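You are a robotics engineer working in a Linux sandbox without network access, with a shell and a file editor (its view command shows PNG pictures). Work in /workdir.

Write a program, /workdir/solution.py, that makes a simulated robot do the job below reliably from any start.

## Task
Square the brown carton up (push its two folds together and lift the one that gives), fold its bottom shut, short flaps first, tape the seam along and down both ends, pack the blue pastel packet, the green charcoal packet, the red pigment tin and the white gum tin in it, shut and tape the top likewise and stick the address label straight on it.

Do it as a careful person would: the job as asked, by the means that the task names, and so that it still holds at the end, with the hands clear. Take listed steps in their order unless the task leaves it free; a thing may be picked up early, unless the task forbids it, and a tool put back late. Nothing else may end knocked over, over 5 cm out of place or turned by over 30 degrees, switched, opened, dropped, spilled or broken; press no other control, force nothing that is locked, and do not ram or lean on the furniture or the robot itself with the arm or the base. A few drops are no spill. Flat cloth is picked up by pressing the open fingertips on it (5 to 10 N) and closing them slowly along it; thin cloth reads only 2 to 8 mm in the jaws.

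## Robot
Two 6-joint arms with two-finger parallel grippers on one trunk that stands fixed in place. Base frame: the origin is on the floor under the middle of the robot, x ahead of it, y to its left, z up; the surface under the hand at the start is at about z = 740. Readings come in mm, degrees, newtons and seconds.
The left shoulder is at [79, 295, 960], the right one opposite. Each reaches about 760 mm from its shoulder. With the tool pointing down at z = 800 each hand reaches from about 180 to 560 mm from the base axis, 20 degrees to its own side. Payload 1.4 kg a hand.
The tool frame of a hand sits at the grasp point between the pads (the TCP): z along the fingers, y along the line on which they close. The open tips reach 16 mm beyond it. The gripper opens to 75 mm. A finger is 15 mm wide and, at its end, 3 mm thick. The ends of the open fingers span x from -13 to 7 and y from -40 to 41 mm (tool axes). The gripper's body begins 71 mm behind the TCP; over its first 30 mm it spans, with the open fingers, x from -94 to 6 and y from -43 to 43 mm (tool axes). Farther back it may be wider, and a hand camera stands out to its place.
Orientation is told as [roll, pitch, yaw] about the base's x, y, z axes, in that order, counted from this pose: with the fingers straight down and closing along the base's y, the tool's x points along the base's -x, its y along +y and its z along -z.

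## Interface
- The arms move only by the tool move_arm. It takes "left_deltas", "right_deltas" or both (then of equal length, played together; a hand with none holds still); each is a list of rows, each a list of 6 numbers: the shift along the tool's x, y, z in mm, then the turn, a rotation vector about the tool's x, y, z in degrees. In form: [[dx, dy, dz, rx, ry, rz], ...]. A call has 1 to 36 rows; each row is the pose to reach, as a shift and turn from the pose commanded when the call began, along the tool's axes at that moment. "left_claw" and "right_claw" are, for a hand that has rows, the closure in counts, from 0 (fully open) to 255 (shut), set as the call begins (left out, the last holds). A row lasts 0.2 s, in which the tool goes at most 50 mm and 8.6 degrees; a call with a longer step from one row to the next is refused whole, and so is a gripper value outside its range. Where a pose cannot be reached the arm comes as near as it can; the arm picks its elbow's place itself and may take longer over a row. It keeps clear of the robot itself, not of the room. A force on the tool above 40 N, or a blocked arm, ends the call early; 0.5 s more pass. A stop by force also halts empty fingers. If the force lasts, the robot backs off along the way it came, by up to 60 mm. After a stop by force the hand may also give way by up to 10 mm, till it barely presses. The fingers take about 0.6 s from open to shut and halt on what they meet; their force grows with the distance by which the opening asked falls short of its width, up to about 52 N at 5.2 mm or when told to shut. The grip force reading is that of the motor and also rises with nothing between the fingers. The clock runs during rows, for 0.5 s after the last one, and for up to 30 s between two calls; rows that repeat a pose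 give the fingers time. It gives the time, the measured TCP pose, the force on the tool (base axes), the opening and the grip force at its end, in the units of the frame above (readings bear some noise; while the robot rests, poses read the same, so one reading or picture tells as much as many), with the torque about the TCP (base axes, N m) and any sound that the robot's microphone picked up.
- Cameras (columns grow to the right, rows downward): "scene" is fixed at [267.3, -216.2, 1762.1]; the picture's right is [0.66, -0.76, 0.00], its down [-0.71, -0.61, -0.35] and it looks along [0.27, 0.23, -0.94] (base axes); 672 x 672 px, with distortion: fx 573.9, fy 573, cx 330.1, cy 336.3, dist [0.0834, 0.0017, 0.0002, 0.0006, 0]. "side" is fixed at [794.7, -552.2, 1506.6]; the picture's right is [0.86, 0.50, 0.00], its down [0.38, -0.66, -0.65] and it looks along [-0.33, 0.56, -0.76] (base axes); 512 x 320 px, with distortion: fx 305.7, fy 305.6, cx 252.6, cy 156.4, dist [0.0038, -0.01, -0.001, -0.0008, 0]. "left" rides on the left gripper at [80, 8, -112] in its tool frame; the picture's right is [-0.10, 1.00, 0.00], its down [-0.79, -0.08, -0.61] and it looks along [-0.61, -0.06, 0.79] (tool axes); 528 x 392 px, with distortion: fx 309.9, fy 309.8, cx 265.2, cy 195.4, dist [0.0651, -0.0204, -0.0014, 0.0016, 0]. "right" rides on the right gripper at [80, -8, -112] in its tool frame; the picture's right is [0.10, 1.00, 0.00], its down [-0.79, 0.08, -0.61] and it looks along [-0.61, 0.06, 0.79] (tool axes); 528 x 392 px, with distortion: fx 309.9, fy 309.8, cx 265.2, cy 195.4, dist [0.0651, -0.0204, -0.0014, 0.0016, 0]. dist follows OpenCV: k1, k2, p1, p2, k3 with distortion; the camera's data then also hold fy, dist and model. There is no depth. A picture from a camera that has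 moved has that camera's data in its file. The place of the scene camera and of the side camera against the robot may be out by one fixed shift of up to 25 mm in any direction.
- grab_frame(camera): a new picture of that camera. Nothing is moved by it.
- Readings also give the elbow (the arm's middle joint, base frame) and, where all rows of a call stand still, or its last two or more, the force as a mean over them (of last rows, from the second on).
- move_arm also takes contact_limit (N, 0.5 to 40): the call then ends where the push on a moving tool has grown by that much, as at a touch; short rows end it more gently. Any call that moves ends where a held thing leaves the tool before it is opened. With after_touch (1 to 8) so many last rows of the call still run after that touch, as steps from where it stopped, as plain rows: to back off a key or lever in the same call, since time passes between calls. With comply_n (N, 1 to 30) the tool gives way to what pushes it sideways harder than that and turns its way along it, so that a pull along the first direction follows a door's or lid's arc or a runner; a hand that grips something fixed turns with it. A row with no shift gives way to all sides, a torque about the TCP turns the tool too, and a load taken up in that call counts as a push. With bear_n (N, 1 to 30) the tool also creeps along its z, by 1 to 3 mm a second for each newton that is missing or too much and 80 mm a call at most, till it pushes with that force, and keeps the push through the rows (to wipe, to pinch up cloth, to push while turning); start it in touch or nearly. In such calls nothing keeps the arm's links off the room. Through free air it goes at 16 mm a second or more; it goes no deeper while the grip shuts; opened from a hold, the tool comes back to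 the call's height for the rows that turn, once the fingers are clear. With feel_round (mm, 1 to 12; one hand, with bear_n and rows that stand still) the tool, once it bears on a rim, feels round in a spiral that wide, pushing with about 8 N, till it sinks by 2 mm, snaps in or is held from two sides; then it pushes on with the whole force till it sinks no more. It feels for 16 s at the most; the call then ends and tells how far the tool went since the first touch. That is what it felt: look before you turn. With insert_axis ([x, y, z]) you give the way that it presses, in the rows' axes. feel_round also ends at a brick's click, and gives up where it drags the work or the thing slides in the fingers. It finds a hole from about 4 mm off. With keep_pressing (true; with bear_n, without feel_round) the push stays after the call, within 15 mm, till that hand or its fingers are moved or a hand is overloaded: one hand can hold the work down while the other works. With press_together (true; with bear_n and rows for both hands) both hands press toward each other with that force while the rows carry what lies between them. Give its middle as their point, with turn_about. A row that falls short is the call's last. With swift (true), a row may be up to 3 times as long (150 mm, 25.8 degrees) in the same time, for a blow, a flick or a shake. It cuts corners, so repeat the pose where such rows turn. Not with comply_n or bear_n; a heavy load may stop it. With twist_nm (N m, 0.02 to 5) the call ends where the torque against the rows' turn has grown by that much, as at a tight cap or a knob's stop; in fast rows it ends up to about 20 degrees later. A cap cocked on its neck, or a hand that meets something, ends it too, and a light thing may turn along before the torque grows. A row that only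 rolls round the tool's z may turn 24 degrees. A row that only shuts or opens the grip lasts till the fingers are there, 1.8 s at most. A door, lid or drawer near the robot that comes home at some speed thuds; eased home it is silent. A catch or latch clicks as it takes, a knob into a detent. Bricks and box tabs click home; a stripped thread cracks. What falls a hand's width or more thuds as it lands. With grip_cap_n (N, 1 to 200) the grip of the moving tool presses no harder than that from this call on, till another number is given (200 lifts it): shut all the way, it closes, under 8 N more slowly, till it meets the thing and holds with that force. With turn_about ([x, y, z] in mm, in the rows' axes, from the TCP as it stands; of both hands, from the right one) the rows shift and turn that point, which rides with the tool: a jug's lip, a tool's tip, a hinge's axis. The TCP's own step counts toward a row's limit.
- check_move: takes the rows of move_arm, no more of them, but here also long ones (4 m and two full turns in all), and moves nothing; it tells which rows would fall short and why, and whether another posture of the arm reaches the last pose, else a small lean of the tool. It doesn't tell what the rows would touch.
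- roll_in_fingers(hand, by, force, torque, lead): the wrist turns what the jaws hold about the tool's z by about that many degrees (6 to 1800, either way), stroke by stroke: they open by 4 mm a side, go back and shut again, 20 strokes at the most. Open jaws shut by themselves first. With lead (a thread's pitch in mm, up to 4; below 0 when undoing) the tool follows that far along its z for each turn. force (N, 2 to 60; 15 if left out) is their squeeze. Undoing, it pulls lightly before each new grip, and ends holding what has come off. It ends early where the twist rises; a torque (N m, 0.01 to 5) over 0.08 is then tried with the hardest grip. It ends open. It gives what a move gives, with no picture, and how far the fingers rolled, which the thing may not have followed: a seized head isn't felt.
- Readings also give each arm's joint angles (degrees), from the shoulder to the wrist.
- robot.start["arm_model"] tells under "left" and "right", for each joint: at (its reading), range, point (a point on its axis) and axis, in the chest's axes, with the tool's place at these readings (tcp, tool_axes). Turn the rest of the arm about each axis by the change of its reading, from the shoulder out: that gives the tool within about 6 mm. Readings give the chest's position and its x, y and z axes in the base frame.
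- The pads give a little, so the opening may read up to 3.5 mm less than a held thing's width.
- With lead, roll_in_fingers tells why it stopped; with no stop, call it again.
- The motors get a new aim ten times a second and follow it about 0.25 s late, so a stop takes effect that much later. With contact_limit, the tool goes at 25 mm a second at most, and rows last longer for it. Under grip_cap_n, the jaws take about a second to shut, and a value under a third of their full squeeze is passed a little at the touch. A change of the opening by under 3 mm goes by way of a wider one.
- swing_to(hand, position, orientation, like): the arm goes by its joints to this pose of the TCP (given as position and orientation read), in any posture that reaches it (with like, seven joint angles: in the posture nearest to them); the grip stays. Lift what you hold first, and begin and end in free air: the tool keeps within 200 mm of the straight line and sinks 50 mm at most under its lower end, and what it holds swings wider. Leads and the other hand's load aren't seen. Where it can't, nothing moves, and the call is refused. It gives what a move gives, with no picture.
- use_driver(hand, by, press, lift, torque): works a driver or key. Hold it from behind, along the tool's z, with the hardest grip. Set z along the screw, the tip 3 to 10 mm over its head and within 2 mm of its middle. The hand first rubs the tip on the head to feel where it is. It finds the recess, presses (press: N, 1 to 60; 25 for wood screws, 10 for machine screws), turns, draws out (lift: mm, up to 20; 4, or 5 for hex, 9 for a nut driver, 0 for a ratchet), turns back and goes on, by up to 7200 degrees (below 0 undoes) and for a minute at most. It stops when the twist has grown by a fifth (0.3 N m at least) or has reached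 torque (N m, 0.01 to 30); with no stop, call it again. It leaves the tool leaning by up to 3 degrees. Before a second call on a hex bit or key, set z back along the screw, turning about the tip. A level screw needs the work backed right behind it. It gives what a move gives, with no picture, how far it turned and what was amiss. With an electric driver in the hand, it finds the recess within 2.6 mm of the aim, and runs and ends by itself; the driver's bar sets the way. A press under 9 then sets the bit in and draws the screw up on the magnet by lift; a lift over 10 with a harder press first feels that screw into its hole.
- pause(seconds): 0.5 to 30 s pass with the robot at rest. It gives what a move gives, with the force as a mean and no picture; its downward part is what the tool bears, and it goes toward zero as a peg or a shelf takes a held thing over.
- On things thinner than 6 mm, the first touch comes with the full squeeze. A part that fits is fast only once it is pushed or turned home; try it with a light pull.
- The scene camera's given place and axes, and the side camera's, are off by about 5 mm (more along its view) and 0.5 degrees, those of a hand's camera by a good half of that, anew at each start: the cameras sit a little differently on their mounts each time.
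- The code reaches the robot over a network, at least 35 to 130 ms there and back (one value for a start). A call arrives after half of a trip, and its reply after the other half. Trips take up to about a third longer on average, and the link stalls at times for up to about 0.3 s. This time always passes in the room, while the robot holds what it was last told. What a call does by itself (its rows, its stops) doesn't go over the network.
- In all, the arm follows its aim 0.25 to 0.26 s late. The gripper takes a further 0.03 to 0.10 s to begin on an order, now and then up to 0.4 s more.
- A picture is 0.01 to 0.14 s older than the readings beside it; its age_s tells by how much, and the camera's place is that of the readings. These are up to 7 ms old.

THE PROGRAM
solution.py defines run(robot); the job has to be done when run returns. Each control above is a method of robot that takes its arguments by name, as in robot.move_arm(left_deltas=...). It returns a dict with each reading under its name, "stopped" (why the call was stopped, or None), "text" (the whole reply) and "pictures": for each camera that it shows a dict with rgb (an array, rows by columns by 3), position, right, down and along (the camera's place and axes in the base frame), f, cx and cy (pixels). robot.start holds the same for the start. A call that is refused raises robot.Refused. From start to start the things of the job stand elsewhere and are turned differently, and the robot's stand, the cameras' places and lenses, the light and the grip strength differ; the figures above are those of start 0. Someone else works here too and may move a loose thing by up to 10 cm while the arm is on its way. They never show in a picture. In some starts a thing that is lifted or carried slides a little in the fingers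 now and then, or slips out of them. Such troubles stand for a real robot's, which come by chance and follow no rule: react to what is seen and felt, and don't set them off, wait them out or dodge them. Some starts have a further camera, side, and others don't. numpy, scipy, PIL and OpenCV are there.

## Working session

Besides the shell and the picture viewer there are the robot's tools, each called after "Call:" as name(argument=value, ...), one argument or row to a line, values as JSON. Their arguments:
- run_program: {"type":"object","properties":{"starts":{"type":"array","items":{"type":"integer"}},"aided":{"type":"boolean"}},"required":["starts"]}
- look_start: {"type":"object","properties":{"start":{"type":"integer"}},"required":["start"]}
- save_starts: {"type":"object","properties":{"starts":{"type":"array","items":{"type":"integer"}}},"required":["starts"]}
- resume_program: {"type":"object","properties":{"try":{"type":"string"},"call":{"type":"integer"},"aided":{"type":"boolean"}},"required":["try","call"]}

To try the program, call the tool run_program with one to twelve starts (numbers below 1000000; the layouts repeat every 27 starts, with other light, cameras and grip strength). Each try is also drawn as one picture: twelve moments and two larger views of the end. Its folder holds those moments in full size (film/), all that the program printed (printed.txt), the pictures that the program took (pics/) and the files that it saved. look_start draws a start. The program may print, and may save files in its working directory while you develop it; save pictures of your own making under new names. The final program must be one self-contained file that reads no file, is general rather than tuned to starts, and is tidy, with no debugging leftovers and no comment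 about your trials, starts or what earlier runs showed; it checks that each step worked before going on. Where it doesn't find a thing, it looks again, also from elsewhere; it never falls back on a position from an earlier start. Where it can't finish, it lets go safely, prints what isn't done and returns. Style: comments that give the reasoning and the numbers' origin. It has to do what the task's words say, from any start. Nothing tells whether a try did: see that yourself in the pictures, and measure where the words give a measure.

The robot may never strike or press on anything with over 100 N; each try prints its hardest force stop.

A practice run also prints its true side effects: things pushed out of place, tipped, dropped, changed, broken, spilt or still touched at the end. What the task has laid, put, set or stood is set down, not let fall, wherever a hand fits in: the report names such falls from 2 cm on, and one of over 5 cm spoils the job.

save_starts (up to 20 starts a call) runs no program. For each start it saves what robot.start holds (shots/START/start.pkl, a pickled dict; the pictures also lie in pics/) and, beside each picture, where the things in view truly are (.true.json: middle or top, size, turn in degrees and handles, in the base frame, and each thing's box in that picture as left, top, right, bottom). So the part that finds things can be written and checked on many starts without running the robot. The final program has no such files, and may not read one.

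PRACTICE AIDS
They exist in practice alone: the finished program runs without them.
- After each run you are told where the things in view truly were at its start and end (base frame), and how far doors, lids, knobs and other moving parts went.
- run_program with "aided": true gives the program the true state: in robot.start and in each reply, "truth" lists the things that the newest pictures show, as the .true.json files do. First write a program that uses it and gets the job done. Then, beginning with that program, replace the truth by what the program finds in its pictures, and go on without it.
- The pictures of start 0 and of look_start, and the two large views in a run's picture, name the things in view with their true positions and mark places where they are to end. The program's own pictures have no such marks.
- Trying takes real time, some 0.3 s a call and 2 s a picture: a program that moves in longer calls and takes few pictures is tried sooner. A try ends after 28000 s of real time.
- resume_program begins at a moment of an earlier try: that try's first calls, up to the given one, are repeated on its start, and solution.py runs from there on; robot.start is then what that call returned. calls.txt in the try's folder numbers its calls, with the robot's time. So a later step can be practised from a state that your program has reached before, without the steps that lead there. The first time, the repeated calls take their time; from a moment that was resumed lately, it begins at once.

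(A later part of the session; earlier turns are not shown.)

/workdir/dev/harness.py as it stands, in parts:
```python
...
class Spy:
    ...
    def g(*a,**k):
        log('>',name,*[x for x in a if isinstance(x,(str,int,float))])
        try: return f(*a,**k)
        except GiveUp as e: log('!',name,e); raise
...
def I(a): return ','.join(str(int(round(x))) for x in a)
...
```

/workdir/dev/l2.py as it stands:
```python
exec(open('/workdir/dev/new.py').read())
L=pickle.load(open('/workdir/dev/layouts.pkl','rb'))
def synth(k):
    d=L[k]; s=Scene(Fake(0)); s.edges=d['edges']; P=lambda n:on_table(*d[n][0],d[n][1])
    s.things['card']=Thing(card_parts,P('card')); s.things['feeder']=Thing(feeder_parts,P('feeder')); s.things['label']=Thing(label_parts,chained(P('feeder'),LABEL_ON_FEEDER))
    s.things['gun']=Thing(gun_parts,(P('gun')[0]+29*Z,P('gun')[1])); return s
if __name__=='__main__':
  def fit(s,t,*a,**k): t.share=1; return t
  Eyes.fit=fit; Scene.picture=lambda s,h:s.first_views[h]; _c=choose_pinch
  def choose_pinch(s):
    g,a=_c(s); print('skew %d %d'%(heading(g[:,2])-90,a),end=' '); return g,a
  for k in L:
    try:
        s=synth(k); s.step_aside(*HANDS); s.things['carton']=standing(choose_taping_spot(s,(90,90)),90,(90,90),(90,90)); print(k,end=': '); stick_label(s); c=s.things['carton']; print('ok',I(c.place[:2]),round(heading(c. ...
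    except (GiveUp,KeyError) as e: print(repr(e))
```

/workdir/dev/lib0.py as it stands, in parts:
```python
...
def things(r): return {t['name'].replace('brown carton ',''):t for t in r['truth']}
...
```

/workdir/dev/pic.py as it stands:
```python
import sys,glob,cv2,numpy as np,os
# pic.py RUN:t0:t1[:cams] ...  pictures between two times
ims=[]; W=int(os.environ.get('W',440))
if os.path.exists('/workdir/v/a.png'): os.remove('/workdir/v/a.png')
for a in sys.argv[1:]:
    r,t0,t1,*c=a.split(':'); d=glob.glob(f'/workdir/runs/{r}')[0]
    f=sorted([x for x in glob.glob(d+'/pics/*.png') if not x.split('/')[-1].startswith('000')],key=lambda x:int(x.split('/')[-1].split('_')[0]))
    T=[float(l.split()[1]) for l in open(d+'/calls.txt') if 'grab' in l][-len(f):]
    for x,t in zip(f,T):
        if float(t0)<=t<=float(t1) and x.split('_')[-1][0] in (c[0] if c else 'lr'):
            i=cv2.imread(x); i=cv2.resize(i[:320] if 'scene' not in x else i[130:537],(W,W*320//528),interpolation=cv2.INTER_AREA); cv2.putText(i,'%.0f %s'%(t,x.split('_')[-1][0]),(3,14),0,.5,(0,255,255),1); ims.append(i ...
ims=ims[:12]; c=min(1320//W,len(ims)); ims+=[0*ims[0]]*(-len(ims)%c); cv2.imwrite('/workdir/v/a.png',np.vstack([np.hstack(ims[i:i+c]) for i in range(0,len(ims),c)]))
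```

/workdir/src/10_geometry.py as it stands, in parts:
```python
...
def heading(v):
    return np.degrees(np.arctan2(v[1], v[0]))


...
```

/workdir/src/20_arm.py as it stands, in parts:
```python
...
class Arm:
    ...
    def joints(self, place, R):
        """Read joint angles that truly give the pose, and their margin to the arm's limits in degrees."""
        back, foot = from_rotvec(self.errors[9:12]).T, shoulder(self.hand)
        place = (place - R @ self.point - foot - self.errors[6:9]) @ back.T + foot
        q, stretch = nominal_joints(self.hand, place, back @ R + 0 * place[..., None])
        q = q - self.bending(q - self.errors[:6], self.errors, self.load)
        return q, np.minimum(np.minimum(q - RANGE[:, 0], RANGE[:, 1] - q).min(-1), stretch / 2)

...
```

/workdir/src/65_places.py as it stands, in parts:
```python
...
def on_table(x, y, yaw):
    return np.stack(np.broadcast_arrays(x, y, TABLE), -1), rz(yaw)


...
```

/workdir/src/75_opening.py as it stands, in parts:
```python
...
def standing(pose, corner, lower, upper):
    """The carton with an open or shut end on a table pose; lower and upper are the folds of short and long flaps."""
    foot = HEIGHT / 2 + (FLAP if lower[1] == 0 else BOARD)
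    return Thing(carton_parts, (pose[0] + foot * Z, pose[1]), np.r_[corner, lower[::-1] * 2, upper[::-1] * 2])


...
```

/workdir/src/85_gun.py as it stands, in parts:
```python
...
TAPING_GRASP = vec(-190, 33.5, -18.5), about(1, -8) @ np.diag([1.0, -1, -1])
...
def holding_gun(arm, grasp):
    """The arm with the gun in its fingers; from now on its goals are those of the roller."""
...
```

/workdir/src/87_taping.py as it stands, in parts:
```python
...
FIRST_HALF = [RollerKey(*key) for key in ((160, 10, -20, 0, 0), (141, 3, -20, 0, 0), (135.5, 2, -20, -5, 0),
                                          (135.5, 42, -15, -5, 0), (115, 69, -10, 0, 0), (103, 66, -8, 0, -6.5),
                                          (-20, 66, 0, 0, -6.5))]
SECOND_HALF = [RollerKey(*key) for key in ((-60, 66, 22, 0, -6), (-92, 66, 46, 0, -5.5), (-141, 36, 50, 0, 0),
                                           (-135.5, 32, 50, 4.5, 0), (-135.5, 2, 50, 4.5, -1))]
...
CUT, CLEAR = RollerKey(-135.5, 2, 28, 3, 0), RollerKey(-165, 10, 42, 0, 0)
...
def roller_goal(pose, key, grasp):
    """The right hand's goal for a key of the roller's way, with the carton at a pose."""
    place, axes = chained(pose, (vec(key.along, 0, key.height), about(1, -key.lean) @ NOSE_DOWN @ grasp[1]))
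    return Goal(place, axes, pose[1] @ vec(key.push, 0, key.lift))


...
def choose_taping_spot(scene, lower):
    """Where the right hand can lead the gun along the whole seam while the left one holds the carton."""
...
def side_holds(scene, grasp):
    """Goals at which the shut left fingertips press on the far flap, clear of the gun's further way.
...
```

```bash
cd /workdir; awk '/checkpoint 05/{f=1} f' runs/064_start5/log.txt | cut -c1-200 | head -60
```

```text
403.5 == checkpoint 05
403.5 fold the long bottom flaps | c 477,-63,876 hd -41 up 0,-100,0 bbf=53 fbf=53 ftf=2 lbf=101 lw=88 rbf=101
403.5 > tape_seam
403.5 > ready_gun
403.5 > take_gun
409.0 fit 1 share 0.70 [ 738.7 -512.3  769. ] 10.0 moved [1.4 0.9 0. ] 
420.2 > put_gun
430.1 fit 1 share 0.69 [ 698.4 -488.2  769. ] 36.1 moved [1.  2.2 0. ] 
430.1 > take_gun
435.8 fit 1 share 0.72 [ 698.7 -490.7  769. ] 35.5 moved [ 0.3 -2.5  0. ] 
458.9 fit 2 share 0.55 [ 670.9 -214.2 1155.4] 177.0 moved [0. 0. 0.] [-12.2   2.7   2.6   0.7  -0.2  -1.5]
463.9 fit 2 share 0.64 [492.  -62.5 876.5] -40.9 moved [-2.5  1.4  0. ] [ 87.7   0.    0.    0.    0.   50.8  99.6  51.6 101. ]
477.3 STOP stopped in row 5 (right hand): the arm was blocked; the commanded pose is now the measured one [] [array([39., 22.,  0., 90., 35., 89., -1.]), array([-6., 70.,  0.,  5., 42., 30., -2.])]
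478.5 STOP None [('right hand out of reach, approached as far as the arm can', 'row 2 (row 2: joint 3 at its end (1 is at the shoulder); short by 17.0 mm and 3.0 degrees)')] [array([40., 22.,  0., 90.
478.5  R 615,-178,902 e 0,0,0 F -1,0,-3 L 431,-7,932 e 0,0,0 F 0,0,-1 | c 478,-61,876 hd -41 up 0,-100,0 bbf=84 fbf=85 lbf=101 lw=88 rbf=101
479.6 STOP None [('right hand out of reach, approached as far as the arm can', 'row 2 (row 2: joint 3 at its end (1 is at the shoulder); short by 18.0 mm and 2.0 degrees)')] [array([40., 22.,  0., 89.
479.6  R 621,-172,919 e 0,0,0 F -1,0,-3 L 434,-13,933 e 0,0,0 F 0,0,-1 | c 481,-66,876 hd -41 up 0,-100,0 bbf=84 fbf=84 lbf=101 lw=88 rbf=101
480.7 STOP None [('right hand out of reach, approached as far as the arm can', 'row 2 (row 2: joint 3 at its end (1 is at the shoulder); short by 28.0 mm and 3.0 degrees)')] [array([40., 22.,  0., 89.
480.7  R 624,-161,952 e 0,0,0 F -1,0,-3 L 434,-14,933 e 0,0,0 F 0,0,-1 | c 481,-67,876 hd -41 up 0,-100,0 bbf=84 fbf=84 lbf=101 lw=88 rbf=101
481.8 STOP None [('right hand out of reach, approached as far as the arm can', 'row 2 (row 2: joint 3 at its end (1 is at the shoulder); short by 27.0 mm and 5.0 degrees)')] [array([40., 22.,  0., 90.
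481.8  R 630,-158,985 e 0,0,0 F -1,0,-4 L 434,-13,931 e 0,0,0 F 0,0,-1 | c 480,-67,876 hd -41 up 0,-100,0 bbf=87 fbf=86 lbf=101 lw=88 rbf=101
482.9 STOP None [('right hand out of reach, approached as far as the arm can', 'row 2 (row 2: joint 3 at its end (1 is at the shoulder); short by 17.0 mm and 4.0 degrees)')] [array([39., 22.,  0., 91.
482.9  R 636,-155,1002 e 0,0,0 F -1,0,-4 L 431,-13,931 e 0,0,0 F 0,0,-1 | c 479,-68,877 hd -41 up 0,-100,0 bbf=87 fbf=86 ftf=2 lbf=101 lw=88 rbf=101
482.9 ! tape_seam the roller is not on the seam
482.9 > recover
483.9 STOP None [('right hand out of reach, approached as far as the arm can', 'row 2 (row 2: joint 3 at its end (1 is at the shoulder); short by 10.0 mm and 2.0 degrees)')] [array([39., 21.,  0., 91.
486.2 STOP None [('right hand out of reach, approached as far as the arm can', 'row 2 (row 2: joint 3 at its end (1 is at the shoulder); short by 10.0 mm and 2.0 degrees)')] [array([39., 19.,  0., 92.
487.0 agree left True [-0.1 -0.1  0.  -1.1  0.   0.1] [-0.1 -0.1  0.  -1.1  0.   0.1]
488.0 agree right True [-0.1  0.   3.1  2.9 -0.1  0.1] [-0.1 -0.1  3.3  2.7 -0.1  0.2]
494.6 > put_gun
505.1 fit 1 share 0.70 [ 703.  -487.4  769. ] 34.2 moved [4.3 3.3 0. ] 
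505.1 > find_carton
518.0 fit 2 share 0.00 [492.  -62.5 876.5] -40.9 moved [0. 0. 0.] [ 87.7   0.    0.    0.    0.   90.   99.6  90.  101. ]
518.0 fit 2 share 0.50 [511.2   5.7 876.5] -64.0 moved [-10.8  29.7   0. ] [ 76.2   0.    0.    0.    0.   93.4 107.2  89.4 101. ]
518.0 fit 2 share 0.00 [492.  -62.5 876.5] -40.9 moved [0. 0. 0.] [ 87.7   0.    0.    0.    0.   50.8  99.6  51.6 101. ]
518.0 fit 2 share 0.76 [507.1  17.2 876.5] -63.9 moved [-10.9  33.2   0. ] [88.2  0.   0.   0.   0.  52.  88.8 50.3 99.8]
518.0 fit 2 share 0.00 [492.  -62.5 876.5] -40.9 moved [0. 0. 0.] [ 87.7   0.    0.    0.    0.   90.   99.6  90.  101. ]
518.0 fit 2 share 0.50 [511.2   5.7 876.5] -64.0 moved [-10.8  29.7   0. ] [ 76.2   0.    0.    0.    0.   93.4 107.2  89.4 101. ]
531.6 fit 4 share 0.31 [531.1 -49.1 876.5] -63.7 moved [39.1 13.3  0. ] [ 78.9   0.    0.    0.    0.   58.   99.6  98.7 101. ]
531.6 fit 4 share 0.68 [508.3  15.4 876.5] -63.9 moved [-21.7  59.4   0. ] [ 87.9   0.    0.    0.    0.   52.3  87.8 104.4 100.2]
531.6 fit 4 share 0.42 [518.9 -10.2 876.5] -63.9 moved [26.9 52.3  0. ] [102.1   0.    0.    0.    0.   50.9 108.3  50.7  91.9]
531.6 fit 4 share 0.75 [509.3  16.3 876.5] -63.8 moved [-8.7 32.3  0. ] [ 87.7   0.    0.    0.    0.   51.8  98.1  51.3 100.2]
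531.6 fit 4 share 0.31 [531.1 -49.1 876.5] -63.7 moved [39.1 13.3  0. ] [ 78.9   0.    0.    0.    0.   58.   99.6  98.7 101. ]
531.6 fit 4 share 0.68 [508.3  15.4 876.5] -63.9 moved [-21.7  59.4   0. ] [ 87.9   0.    0.    0.    0.   52.3  87.8 104.4 100.2]
531.6 > tape_seam
531.6 > take_gun
538.8 fit 1 share 0.73 [ 705.3 -489.3  769. ] 34.0 moved [ 2.3 -1.9  0. ] 
566.0 fit 2 share 0.54 [ 614.8 -192.9 1196.8] 152.8 moved [0. 0. 0.] [ 9.7 -0.6  2.4  1.  -3.5 -0.7]
572.4 fit 2 share 0.62 [504.8  12.6 876.5] -63.8 moved [-4.5 -3.8  0. ] [ 88.1   0.    0.    0.    0.   52.3  93.9  52.4 101. ]
589.4  R 571,-113,884 e 4,1,4 F 2,2,-2 L 462,83,927 e -8,-1,-4 F 1,0,-15 | c 492,16,876 hd -64 up 0,-100,0 bbf=90 fbf=84 lbf=101 lw=88 rbf=100
591.0 heard rip
591.0  R 568,-104,885 e 4,5,7 F 0,7,-2 L 461,81,928 e -8,-3,-3 F 2,-2,-14 | c 492,16,876 hd -64 up 0,-100,0 bbf=90 fbf=84 lbf=101 lw=88 rbf=100
592.7 heard rip
592.7  R 563,-108,917 e -2,1,-1 F -1,5,-2 L 461,81,927 e -8,-3,-3 F 2,-2,-14 | c 492,16,876 hd -64 up 0,-100,0 bbf=90 fbf=84 lbf=101 lw=88 rbf=100
594.5  R 556,-91,948 e 1,-1,3 F 0,0,-2 L 462,83,927 e -7,-2,-3 F 1,0,-15 | c 492,16,876 hd -64 up 0,-100,0 bbf=90 fbf=84 lbf=101 lw=88 rbf=100
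595.9 heard rip
595.9  R 552,-91,930 e 2,-11,-12 F 1,1,-7 L 463,83,927 e -7,-1,-3 F 1,-1,-12 | c 493,16,876 hd -64 up 0,-100,0 bbf=90 fbf=90 lbf=101 lw=88 rbf=100
599.8 heard rip, rip, rip
599.8  R 494,18,930 e -2,-12,-12 F -1,0,-5 L 463,83,927 e -6,-2,-3 F 1,0,-12 | c 493,16,876 hd -64 up 0,-100,0 bbf=90 fbf=90 lbf=101 lw=88 rbf=100
603.3 fit 1 share 0.69 [507.3  17.3 876.5] -63.7 moved [2.5 4.7 0. ] [ 88.1   0.    0.    0.    0.   90.   93.9  90.  101. ]
```

```bash
cd /workdir; cat src/20_arm.py
```

```text
# ---------------------------------------------------------------- the arms

HANDS = ("left", "right")
SIDE = {"left": -1, "right": 1}
# The six joints that move (the third reading is a dummy), their ranges, and the link lengths
# from robot.start["arm_model"].  The ranges of the first two are cut to keep the elbow off the trunk.
JOINTS = [0, 1, 3, 4, 5, 6]
RANGE = np.array([[-75, 110], [-38, 118], [2, 175], [-88, 88], [2, 178], [-118, 118]], float)
UPPER_ARM, FOREARM, FOREARM_CRANK, WRIST = 264.0, 252.25, 13.76, 74.0
FLANGE = vec(44, 0, 166.3)
DOWN = np.diag([-1.0, 1.0, -1.0])

Chain = namedtuple("Chain", "place axes points hinges")


def shoulder(hand):
    return vec(60, -300 * SIDE[hand], 960)


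def nominal_chain(hand, q):
    """Tool pose, joint places and joint axes as the robot reckons them, for any array of postures."""
    s = SIDE[hand]
    q1, q2, q3, q4, q5, q6 = np.moveaxis(q, -1, 0)
    swing = rz(s * q1)
    out, across, up = np.moveaxis(swing, -1, 0)

    def link(length, angle):
        c, sn = cs(np.asarray(angle)[..., None])
        return length * (sn * out + c * up)

    p1 = shoulder(hand) + 0 * out
    p2 = p1 + 20 * out
    p3 = p2 + link(UPPER_ARM, q2)
    p4 = p3 + link(FOREARM, q2 + q3 - FOREARM_CRANK)
    p5 = p4 + link(WRIST, q2 + q3 + q4)
    wrist = swing @ about(1, q2 + q3 + q4)
    R = wrist @ about(0, s * (q5 - 90)) @ rz(s * q6)
    return Chain(p5 + R @ FLANGE, R, np.stack([p1, p2, p3, p4, p5, p5], -2),
                 np.stack([s * up, across, across, across, s * wrist[..., 0], s * R[..., 2]], -2))


def nominal_joints(hand, place, R):
    """Joint angles for a tool pose, and by how many mm the arm could stretch further."""
    s = SIDE[hand]
    w = place - R @ FLANGE - shoulder(hand)
    swing = np.degrees(np.arctan2(w[..., 1], w[..., 0]))
    Q = rz(-swing) @ R
    pitch = wrap(np.degrees(np.arctan2(Q[..., 0, 2], Q[..., 2, 2])) - 120) + 120
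    r = np.hypot(w[..., 0], w[..., 1]) - 20 - WRIST * cs(pitch)[1]
    z = w[..., 2] - WRIST * cs(pitch)[0]
    span = np.hypot(r, z)
    bend = np.arccos(np.clip((span ** 2 - UPPER_ARM ** 2 - FOREARM ** 2) / (2 * UPPER_ARM * FOREARM), -1, 1))
    q2 = np.degrees(np.arctan2(r, z) - np.arctan2(FOREARM * np.sin(bend), UPPER_ARM + FOREARM * np.cos(bend)))
    q3 = np.degrees(bend) + FOREARM_CRANK
    q5 = 90 + s * np.degrees(np.arcsin(np.clip(-Q[..., 1, 2], -1, 1)))
    q6 = s * np.degrees(np.arctan2(Q[..., 1, 0], Q[..., 1, 1]))
    return np.stack([s * swing, q2, q3, pitch - q2 - q3, q5, q6], -1), UPPER_ARM + FOREARM - span


def torques(chain, point, force):
    """Joint torques in N m from a force at a point."""
    return (np.cross(chain.hinges, point[..., None, :] - chain.points) * np.asarray(force)[..., None, :]).sum(-1) / 1000


def gravity_torques(chain, load):
    """Torques from the arm's own weight (rough link weights in N) and from a load (weight, place in the tool)."""
    P = chain.points
    total = torques(chain, chain.place + chain.axes @ vec(-35, 0, -100), -7 * Z)
    total += torques(chain, chain.place + chain.axes @ load[1], -load[0] * Z)
    for k, weight in ((4, 4.6), (3, 8.5), (2, 12.0)):
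        total += torques(chain, (P[..., k - 1, :] + P[..., k, :]) / 2, -weight * Z) * (np.arange(6) < k)
    return total


NO_LOAD, NOTHING = (0.0, ORIGIN), np.zeros((0, 4))
# Where the hand cameras are said to sit, in the tool's axes.
MOUNT = {"left": (vec(80, 7.8, -111.5), from_rotvec(vec(-28.47, -31.35, 91.73))),
         "right": (vec(80, -7.8, -111.5), from_rotvec(vec(-30.55, -27.72, 81.14)))}
# The true hand lies off the read one.  The errors that explain this, to about 1 mm and 0.2 degrees:
# six joint offsets, shift and tilt of the arm's foot, shift and tilt of the camera, and the
# bending of joints 2 to 5 in degrees per N m.  Their usual values and spreads:
ERRORS = vec(0, 0, 0, 0, 0, 0, 0, 0, -3, 0, -0.8, 0, 0, 0, 0, 0, 0, 0, 0.06, 0.1, 0.2, 0.5)
ERROR_SPREAD = vec(1, 1, 1.2, 2.7, 2.7, 2.7, 11, 4, 4, 0.4, 0.5, 0.2, 1.8, 1.8, 1.8, 0.35, 0.35, 0.35,
                   0.05, 0.12, 0.3, 0.4)


def hand_balls(opening):
    """Balls (x, y, z, radius in the tool's axes) that cover the gripper and its camera, fingertips first."""
    # For each distance from the tip: the radius, and the places along the finger's breadth.
    rows = ((4, 3, (-3, 4)), (14, 4, (-15, -6, 3)), (28, 5, (-29, -13, 2)), (43, 8, (-42, -21, -1)),
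            (59, 11, (-68, -36, -4)))
    fingers = [(x, s * (opening / 2 + r - 1), 16 - t, r) for t, r, xs in rows for x in xs for s in (-1, 1)]
    plate = [(x, y, -81, 20) for x in (-74, -44, -14) for y in (-23, 23)]
    corners = [(x, y, z, 7) for x in (-87, -1) for y in (-36, 36) for z in (-67, -94)]
    motor = [(-44, 0, z, 33) for z in (-125, -165)]
    camera = [(15, 0, -122, 12), (45, 0, -122, 12), (82, 0, -120, 25)]
    return vec(*fingers, *plate, *corners, *motor, *camera)


TIP_BALLS = 10
TIP = vec(0, 0, 16)


class Arm:
    """One arm: its true geometry as far as it is known, and what it holds."""

    def __init__(self, hand):
        self.hand = hand
        self.errors = ERRORS.copy()
        self.opening = 75.0
        self.empty()

    def empty(self):
        self.point = TIP            # the point in the tool's axes that goals refer to
        self.load = NO_LOAD
        self.held = NOTHING         # balls that cover what it holds

    def bending(self, q, errors, load):
        torque = gravity_torques(nominal_chain(self.hand, q), load)
        give = np.concatenate([0 * errors[..., :1], errors[..., 18:], 0 * errors[..., :1]], -1)
        # The last joints also have a little play, taken up on the side to which gravity pulls.
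        return errors[..., :6] + give * torque + vec(0, 0, 0, 0.05, 0.1, 0.2) * np.tanh(torque / 0.05)

    def chain(self, q, errors=None, load=None):
        """The true arm at the read joint angles q."""
        errors = self.errors if errors is None else errors
        c = nominal_chain(self.hand, q + self.bending(q, errors, load or self.load))
        tilt, foot = from_rotvec(errors[..., 9:12]), shoulder(self.hand)
        shift = foot + errors[..., 6:9] - tilt @ foot
        return Chain(apply(tilt, c.place) + shift, tilt @ c.axes,
                     c.points @ transposed(tilt) + shift[..., None, :], c.hinges @ transposed(tilt))

    def pose(self, q):
        c = self.chain(q)
        return c.place + c.axes @ self.point, c.axes

    def camera(self, q, errors=None, load=None):
        errors = self.errors if errors is None else errors
        return stepped(chained(self.chain(q, errors, load), MOUNT[self.hand]), errors[..., 12:18])

    def joints(self, place, R):
        """Read joint angles that truly give the pose, and their margin to the arm's limits in degrees."""
        back, foot = from_rotvec(self.errors[9:12]).T, shoulder(self.hand)
        place = (place - R @ self.point - foot - self.errors[6:9]) @ back.T + foot
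        q, stretch = nominal_joints(self.hand, place, back @ R + 0 * place[..., None])
        q = q - self.bending(q - self.errors[:6], self.errors, self.load)
        return q, np.minimum(np.minimum(q - RANGE[:, 0], RANGE[:, 1] - q).min(-1), stretch / 2)

    def balls(self, q, opening=None):
        """Centres and radii of balls that cover the hand, what it holds and the arm."""
        c = self.chain(q)
        own = np.vstack([hand_balls(self.opening if opening is None else opening), self.held])
        P = c.points
        # The root of the upper arm is left out: it sits on the bench and can reach nothing else.
        links = [P[..., k, :] + t * (P[..., k + 1, :] - P[..., k, :])
                 for k, ts in ((1, (0.6, 0.8, 1)), (2, np.arange(1, 7) / 6), (3, (1,))) for t in ts]
        centres = np.concatenate([c.place[..., None, :] + own[:, :3] @ transposed(c.axes), np.stack(links, -2)], -2)
        return centres, np.r_[own[:, 3], np.full(len(links), 42.0)]
```

```bash
cd /workdir; cat > dev/t3.py <<'EOF'
__name__='x'; exec(open('/workdir/dev/l2.py').read())
def info(s,spot,lower):
    c=standing(spot,90,lower,(90,90)); s.things['carton']=c; g=holding_gun(s.body.arms['right'],TAPING_GRASP)
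    m=[g.joints(*roller_goal(c.pose,k,TAPING_GRASP)[:2]) for k in (*FIRST_HALF,*SECOND_HALF,CUT,CLEAR)]
    try: h=next(side_holds(s,TAPING_GRASP)); h='ok'
    except GiveUp: h='NONE'
    return I([*spot[0][:2],heading(spot[1][:,0])])+' m '+I([x[1] for x in m])+' q3 '+I([m[0][0][2]])+' '+h
if __name__=='x':
  for k in (5,24,15,2,11,18,13):
    s=synth(k); s.things.pop('gun')
    for lower in ((0,0),(90,90)): print(k,round(s.edges[0]),info(s,choose_taping_spot(s,lower),lower))
  s=synth(5); s.things.pop('gun')
  for x in (450,470,490):
    for y in (-120,-80,-40):
      for yaw in (-56,-48,-40): print(info(s,on_table(x,y,yaw),(0,0)))
EOF
python dev/t3.py
```

```text
5 386 510,-65,-46 m 18,27,29,26,30,37,43,35,41,39,39,39,41,39 q3 57 ok
5 386 510,-65,-42 m 20,28,31,33,38,40,48,38,43,35,34,26,39,35 q3 59 ok
24 342 470,-65,-42 m 27,31,32,34,38,40,36,27,33,32,33,33,32,33 q3 66 ok
24 342 480,-65,-42 m 30,32,32,34,38,40,42,33,40,34,34,26,36,34 q3 73 ok
15 330 460,-65,-42 m 30,31,32,34,38,40,34,25,32,31,31,31,31,31 q3 70 ok
15 330 480,-65,-42 m 30,32,32,34,38,40,42,33,40,34,34,26,36,34 q3 73 ok
2 326 450,-65,-42 m 30,31,32,34,38,40,32,24,31,29,30,30,30,29 q3 74 ok
2 326 480,-65,-42 m 30,32,32,34,38,40,42,33,40,34,34,26,36,34 q3 73 ok
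11 326 450,-65,-42 m 30,31,32,34,38,40,32,24,31,29,30,30,30,29 q3 74 ok
11 326 480,-65,-42 m 30,32,32,34,38,40,42,33,40,34,34,26,36,34 q3 73 ok
18 318 440,-65,-42 m 30,31,31,34,38,40,30,22,30,27,28,28,29,28 q3 78 ok
18 318 480,-65,-42 m 30,32,32,34,38,40,42,33,40,34,34,26,36,34 q3 73 ok
13 190 440,-35,-38 m 30,32,32,34,38,40,34,25,32,26,27,27,32,27 q3 71 ok
13 190 460,-5,-54 m 46,48,47,52,52,50,41,46,37,31,31,31,40,31 q3 105 ok
450,-120,-56 m 33,35,35,38,43,42,24,23,36,33,34,34,34,34 q3 95 ok
450,-120,-48 m 28,29,30,32,36,38,27,18,26,32,32,32,25,32 q3 81 ok
450,-120,-40 m 23,24,24,26,29,31,30,15,16,26,26,30,16,25 q3 64 ok
450,-80,-56 m 38,40,41,43,44,41,27,29,39,32,33,33,42,33 q3 98 NONE
450,-80,-48 m 33,34,34,37,41,43,29,24,35,30,31,31,34,31 q3 85 ok
450,-80,-40 m 27,28,28,30,34,36,32,21,25,29,30,30,25,30 q3 69 ok
450,-40,-56 m 44,45,46,49,44,41,31,36,37,31,32,31,41,31 q3 101 NONE
450,-40,-48 m 37,39,39,42,47,48,32,31,37,29,30,30,41,30 q3 87 ok
450,-40,-40 m 31,33,33,35,39,41,35,27,34,28,29,29,33,29 q3 71 ok
470,-120,-56 m 34,36,36,39,43,46,28,26,37,36,37,37,36,37 q3 89 ok
470,-120,-48 m 29,30,30,32,36,38,31,22,28,35,36,36,28,36 q3 74 ok
470,-120,-40 m 16,24,25,26,29,31,34,19,19,27,27,31,19,27 q3 54 ok
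470,-80,-56 m 39,41,41,44,48,45,31,32,42,35,35,35,44,35 q3 93 ok
470,-80,-48 m 33,34,35,37,41,44,33,28,36,33,34,34,35,34 q3 78 ok
470,-80,-40 m 21,28,29,29,34,36,36,24,27,33,34,33,27,33 q3 59 ok
470,-40,-56 m 44,46,46,49,48,46,35,39,40,34,34,34,43,34 q3 95 NONE
470,-40,-48 m 37,39,39,42,47,49,36,34,40,32,33,33,43,33 q3 80 ok
470,-40,-40 m 24,32,33,31,36,41,39,30,35,31,32,32,35,32 q3 62 ok
490,-120,-56 m 35,36,37,39,44,46,33,29,39,39,40,40,38,40 q3 82 ok
490,-120,-48 m 26,30,31,33,36,38,35,25,30,38,39,39,30,39 q3 65 ok
490,-120,-40 m 7,17,19,17,24,31,38,22,21,28,28,32,22,28 q3 41 ok
490,-80,-56 m 39,41,42,44,49,50,35,35,45,38,38,38,45,38 q3 86 ok
490,-80,-48 m 31,35,35,37,41,44,37,31,38,36,37,37,38,37 q3 70 ok
490,-80,-40 m 12,21,23,21,27,34,40,27,29,36,37,37,30,37 q3 48 ok
490,-40,-56 m 44,46,47,49,52,50,39,41,43,36,37,36,46,36 q3 89 NONE
490,-40,-48 m 34,39,40,40,43,48,40,37,43,35,35,35,45,35 q3 73 ok
490,-40,-40 m 14,23,25,22,28,34,43,33,37,34,35,35,37,35 q3 51 ok
```

```bash
cd /workdir; awk '$1>440 && $1<479' runs/064_start5/moves.txt | cut -c1-200; echo; cat runs/064_start*/moves.txt | grep -o '^[0-9.]* [a-z_<]* .*' | awk '{m=0; for(i=1;i<=NF;i++) if($i=="lag"){v=$(i+1)+0; if(v>m)m=v}; if(m>M[$2])M[$2]=m; if(m>52)N[$2]++; T[$2]++} END{for(k in M) if(M[k]>48) print k,M[k],N[k]+0,T[k]}' | sort -k2 -n -r; grep -h STOP runs/064_start*/log.txt | cut -c1-150 | head -40
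```

```text
440.1 settle<take_gun R 526,-574,796 e 1,-1,1 F 0,0,1 ft -5,5,0 o 62 lag 8;
441.9 take_gun<fetch_gun R 524,-573,751 e 0,1,0 F 1,0,-2 ft 0,-1,1 o 62 lag 17;
443.9 grip<take_gun R 525,-573,750 e 1,1,-1 F 1,0,-2 ft 2,-2,4 o 22 lag 17;
445.5 take_gun<fetch_gun R 702,-489,784 e 3,1,1 F 0,0,1 ft -1,0,-6 o 22 lag 55;
447.1 fetch_gun<tape_seam R 702,-490,843 e 3,1,4 F 0,0,1 ft 0,0,-6 o 22 lag 51;
454.1 travel<tape_seam R 603,-171,978 e -14,3,-24 F -2,-2,3 ft -4,0,-6 o 22 lag 33;
456.8 travel<look L 516,-59,1148 e -2,-1,0 F -1,0,2 ft -3,5,-3 o 0 lag 7;
458.9 travel<look L 583,-46,1253 e 2,6,0 F 0,-1,-1 ft -5,3,-5 o 0 lag 12;
461.9 travel<look L 365,109,1091 e 2,1,-1 F -3,1,3 ft 3,-1,2 o 0 lag 10;
463.9 travel<look L 514,178,1069 e 1,3,-2 F -2,0,2 ft -6,0,-4 o 0 lag 6;
466.9 travel<tape_seam L 432,-11,1011 e 0,-1,1 F 0,0,1 ft 4,-4,2 o 75 lag 9;
467.9 settle<tape_seam L 431,-7,1009 e -1,3,-2 F 0,1,0 ft -4,4,-3 o 75 lag 3;
468.9 settle<tape_seam L 432,-14,1013 e 0,-4,3 F 1,-1,-1 ft -3,3,-3 o 75 lag 10;
469.9 settle<tape_seam L 431,-7,1010 e 0,3,0 F 1,0,-5 ft -1,1,1 o 75 lag 15;
472.3 tape_seam<tape_shut L 432,-3,926 e 1,7,-5 F 2,-1,-16 ft 1,1,15 o 74 lag 77;
475.3 tape_seam<tape_shut R 616,-181,905 e 3,-13,19 F 16,8,9 ft 7,-1,1 o 22 lag 17;
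477.3 settle<tape_seam R 609,-180,902 e 0,0,0 F -1,0,-3 ft 2,0,0 o 22 lag 0;
478.5 roll<tape_seam R 615,-178,902 e 0,0,0 F -1,0,-3 ft -1,0,-5 o 22 lag 0; L 431,-7,932 e 0,0,0 F 0,0,-1 ft -4,5,4 o 75 lag 0;

press_open<square_up 145 12 85
roll<tape_seam 98 122 257
tape_seam<tape_shut 97 39 62
settle<tape_seam 78 29 125
travel<tape_seam 73 14 62
drag<lay_out 71 5 52
crease<fold_flaps 70 14 304
take_gun<shift_gun 62 6 48
settle<put_gun 62 7 101
set_down<pack 61 2 60
grip<set_down 61 1 65
take_gun<fetch_gun 56 6 66
fetch_gun<tape_seam 54 2 22
carry_carton<slide_to 54 2 120
settle<set_down 53 1 185
draw_back<recover 49 0 74
280.9 STOP None [('right hand out of reach, approached as far as the arm can', 'row 9 (row 9: the arm would meet the other arm; short by 17.0 mm and 2
283.6 STOP None [('right hand out of reach, approached as far as the arm can', 'row 6 (row 6: the arm would meet the other arm; short by 8.0 mm and 5.
904.2 STOP None [('left hand out of reach, approached as far as the arm can', "row 13 (row 13: the arm would meet the robot's body; short by 8.0 mm an
905.8 STOP None [('left hand out of reach, approached as far as the arm can', "row 1 (row 1: the arm would meet the robot's body; short by 3.0 mm and 
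681.5 STOP None [('left hand out of reach, approached as far as the arm can', "row 11 (row 11: the arm would meet the robot's body; short by 12.0 mm a
683.2 STOP None [('left hand out of reach, approached as far as the arm can', "row 1 (row 1: the arm would meet the robot's body; short by 16.0 mm and
1188.9 STOP None [('right hand out of reach, approached as far as the arm can', 'row 11 (row 11: the arm would meet the other arm; short by 20.0 mm an
754.2 STOP None [('right hand out of reach, approached as far as the arm can', "row 11 (row 11: the arm would meet the robot's body; short by 12.0 mm 
756.1 STOP None [('right hand out of reach, approached as far as the arm can', "row 2 (row 2: the arm would meet the robot's body; short by 11.0 mm an
779.6 STOP None [('left hand out of reach, approached as far as the arm can', "row 11 (row 11: the arm would meet the robot's body; short by 32.0 mm a
781.3 STOP None [('left hand out of reach, approached as far as the arm can', "row 1 (row 1: the arm would meet the robot's body; short by 11.0 mm and
477.3 STOP stopped in row 5 (right hand): the arm was blocked; the commanded pose is now the measured one [] [array([39., 22.,  0., 90., 35., 89., -1.
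478.5 STOP None [('right hand out of reach, approached as far as the arm can', 'row 2 (row 2: joint 3 at its end (1 is at the shoulder); short by 17.0
479.6 STOP None [('right hand out of reach, approached as far as the arm can', 'row 2 (row 2: joint 3 at its end (1 is at the shoulder); short by 18.0
480.7 STOP None [('right hand out of reach, approached as far as the arm can', 'row 2 (row 2: joint 3 at its end (1 is at the shoulder); short by 28.0
481.8 STOP None [('right hand out of reach, approached as far as the arm can', 'row 2 (row 2: joint 3 at its end (1 is at the shoulder); short by 27.0
482.9 STOP None [('right hand out of reach, approached as far as the arm can', 'row 2 (row 2: joint 3 at its end (1 is at the shoulder); short by 17.0
483.9 STOP None [('right hand out of reach, approached as far as the arm can', 'row 2 (row 2: joint 3 at its end (1 is at the shoulder); short by 10.0
486.2 STOP None [('right hand out of reach, approached as far as the arm can', 'row 2 (row 2: joint 3 at its end (1 is at the shoulder); short by 10.0
```

```bash
cd /workdir; for k in 16 22 24 17 25 26; do echo "== $k"; grep -E '!|STOP|tape_shows|allowed|^[0-9.]* tape the|find_carton' runs/064_start$k/log.txt | cut -c1-170; done
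```

```text
== 16
434.3 allowed True [16. 57. 52. 66. 24.  9.]
485.9 tape_shows left True
498.2 tape_shows right True
498.2 tape the bottom | c 438,-62,876 hd -42 up 0,-100,0 bbf=90 fbf=90 lbf=98 rbf=100 rw=88
970.4 allowed True [ 19.  41.  92.  10.  40. -18.]
1022.0 tape_shows left True
1039.7 tape_shows right False
1123.5 allowed True [18. 44. 90.  8. 35. -8.]
1170.1 tape_shows left True
1185.9 tape_shows right True
1185.9 tape the top | c 474,-65,792 hd -42 up 0,100,0 bbf=90 btf=90 fbf=90 ftf=90 ltf=97 rbf=90 rtf=100 rw=88
== 22
75.8 ! shift_good the blue packet was no longer in its place
86.5 ! shift_good the blue packet was no longer in its place
175.9 ! shift_good the red tin was not found
214.2 ! shift_good the red tin was no longer in its place
259.6 ! shift_good the red tin was not found
655.0 allowed True [19. 58. 47. 76. 37. 92.]
706.5 tape_shows left True
722.1 tape_shows right False
805.6 allowed True [ 22.  50.  57.  48.  30. -16.]
859.1 tape_shows left True
877.1 tape_shows right True
877.1 tape the bottom | c 448,-81,876 hd -39 up 0,-100,0 bbf=90 fbf=90 lbf=100 rbf=99 rw=88
1188.9 STOP None [('right hand out of reach, approached as far as the arm can', 'row 11 (row 11: the arm would meet the other arm; short by 20.0 mm and 7.0 degrees)')] [a
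1331.8 allowed True [ 19.  37.  92.  20.  47. -23.]
1383.8 tape_shows left True
1399.7 tape_shows right True
1399.7 tape the top | c 482,-59,792 hd -44 up 0,100,0 bbf=90 btf=90 fbf=90 ftf=90 ltf=100 rtf=100 rw=88
== 24
137.8 ! shift_good the white tin was no longer in its place
456.0 allowed True [18. 60. 46. 71. 34. 68.]
508.6 tape_shows left True
532.8 tape_shows right False
620.0 allowed True [17. 55. 56. 62. 23. 14.]
672.6 tape_shows left True
682.7 tape_shows right True
682.7 tape the bottom | c 434,-70,876 hd -43 up 0,-100,0 bbf=90 fbf=90 ftf=2 lbf=99 rbf=99 rw=88
758.7 > find_carton
817.0 ! find_carton the carton was not found
817.0 ! recover the carton was not found
832.1 > find_carton
898.6 ! find_carton the carton was not found
898.6 ! recover the carton was not found
914.0 > find_carton
980.6 ! find_carton the carton was not found
980.6 ! recover the carton was not found
== 17
562.2 allowed True [ 23.  20. 109.   3.  51.   8.]
615.6 tape_shows left True
627.1 tape_shows right True
627.1 tape the bottom | c 427,-59,876 hd -42 up 0,-100,0 bbf=90 fbf=90 ftf=2 lbf=101 rbf=96 rw=88
710.3 > find_carton
1146.4 allowed True [20. 44. 85. 20. 46. -6.]
1197.4 tape_shows left True
1211.9 tape_shows right True
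1211.9 tape the top | c 466,-55,792 hd -42 up 0,100,0 bbf=90 btf=90 fbf=90 ftf=90 lbf=92 ltf=103 rtf=90 rw=88
== 25
127.4 ! shift_good the red tin was no longer in its place
450.2 allowed True [18. 60. 47. 73. 34. 70.]
502.0 tape_shows left True
515.7 tape_shows right True
515.7 tape the bottom | c 426,-65,876 hd -43 up 0,-100,0 bbf=90 fbf=90 lbf=100 rbf=97 rw=88
982.2 allowed True [ 20.  40.  87.  26.  47. -21.]
1032.0 tape_shows left True
1045.3 tape_shows right True
1045.3 tape the top | c 478,-64,792 hd -43 up 0,100,0 bbf=90 btf=90 ftf=90 ltf=99 rbf=90 rtf=98 rw=88
== 26
454.2 allowed True [19. 60. 49. 71. 26. 37.]
505.4 tape_shows left True
518.8 tape_shows right True
518.8 tape the bottom | c 430,-77,876 hd -45 up 0,-100,0 bbf=90 fbf=90 lbf=100 rbf=98 rw=88
933.6 allowed True [ 25.  40.  93.   2.  45. -11.]
989.0 tape_shows left True
999.2 tape_shows right True
999.2 tape the top | c 471,-93,792 hd -45 up 0,100,0 bbf=90 btf=90 fbf=90 ftf=90 rbf=90 rtf=98 rw=88
```

```bash
cd /workdir; W=440 python dev/pic.py 064_start16:1023:1040 064_start22:707:723 
```

```text
(no output)
```

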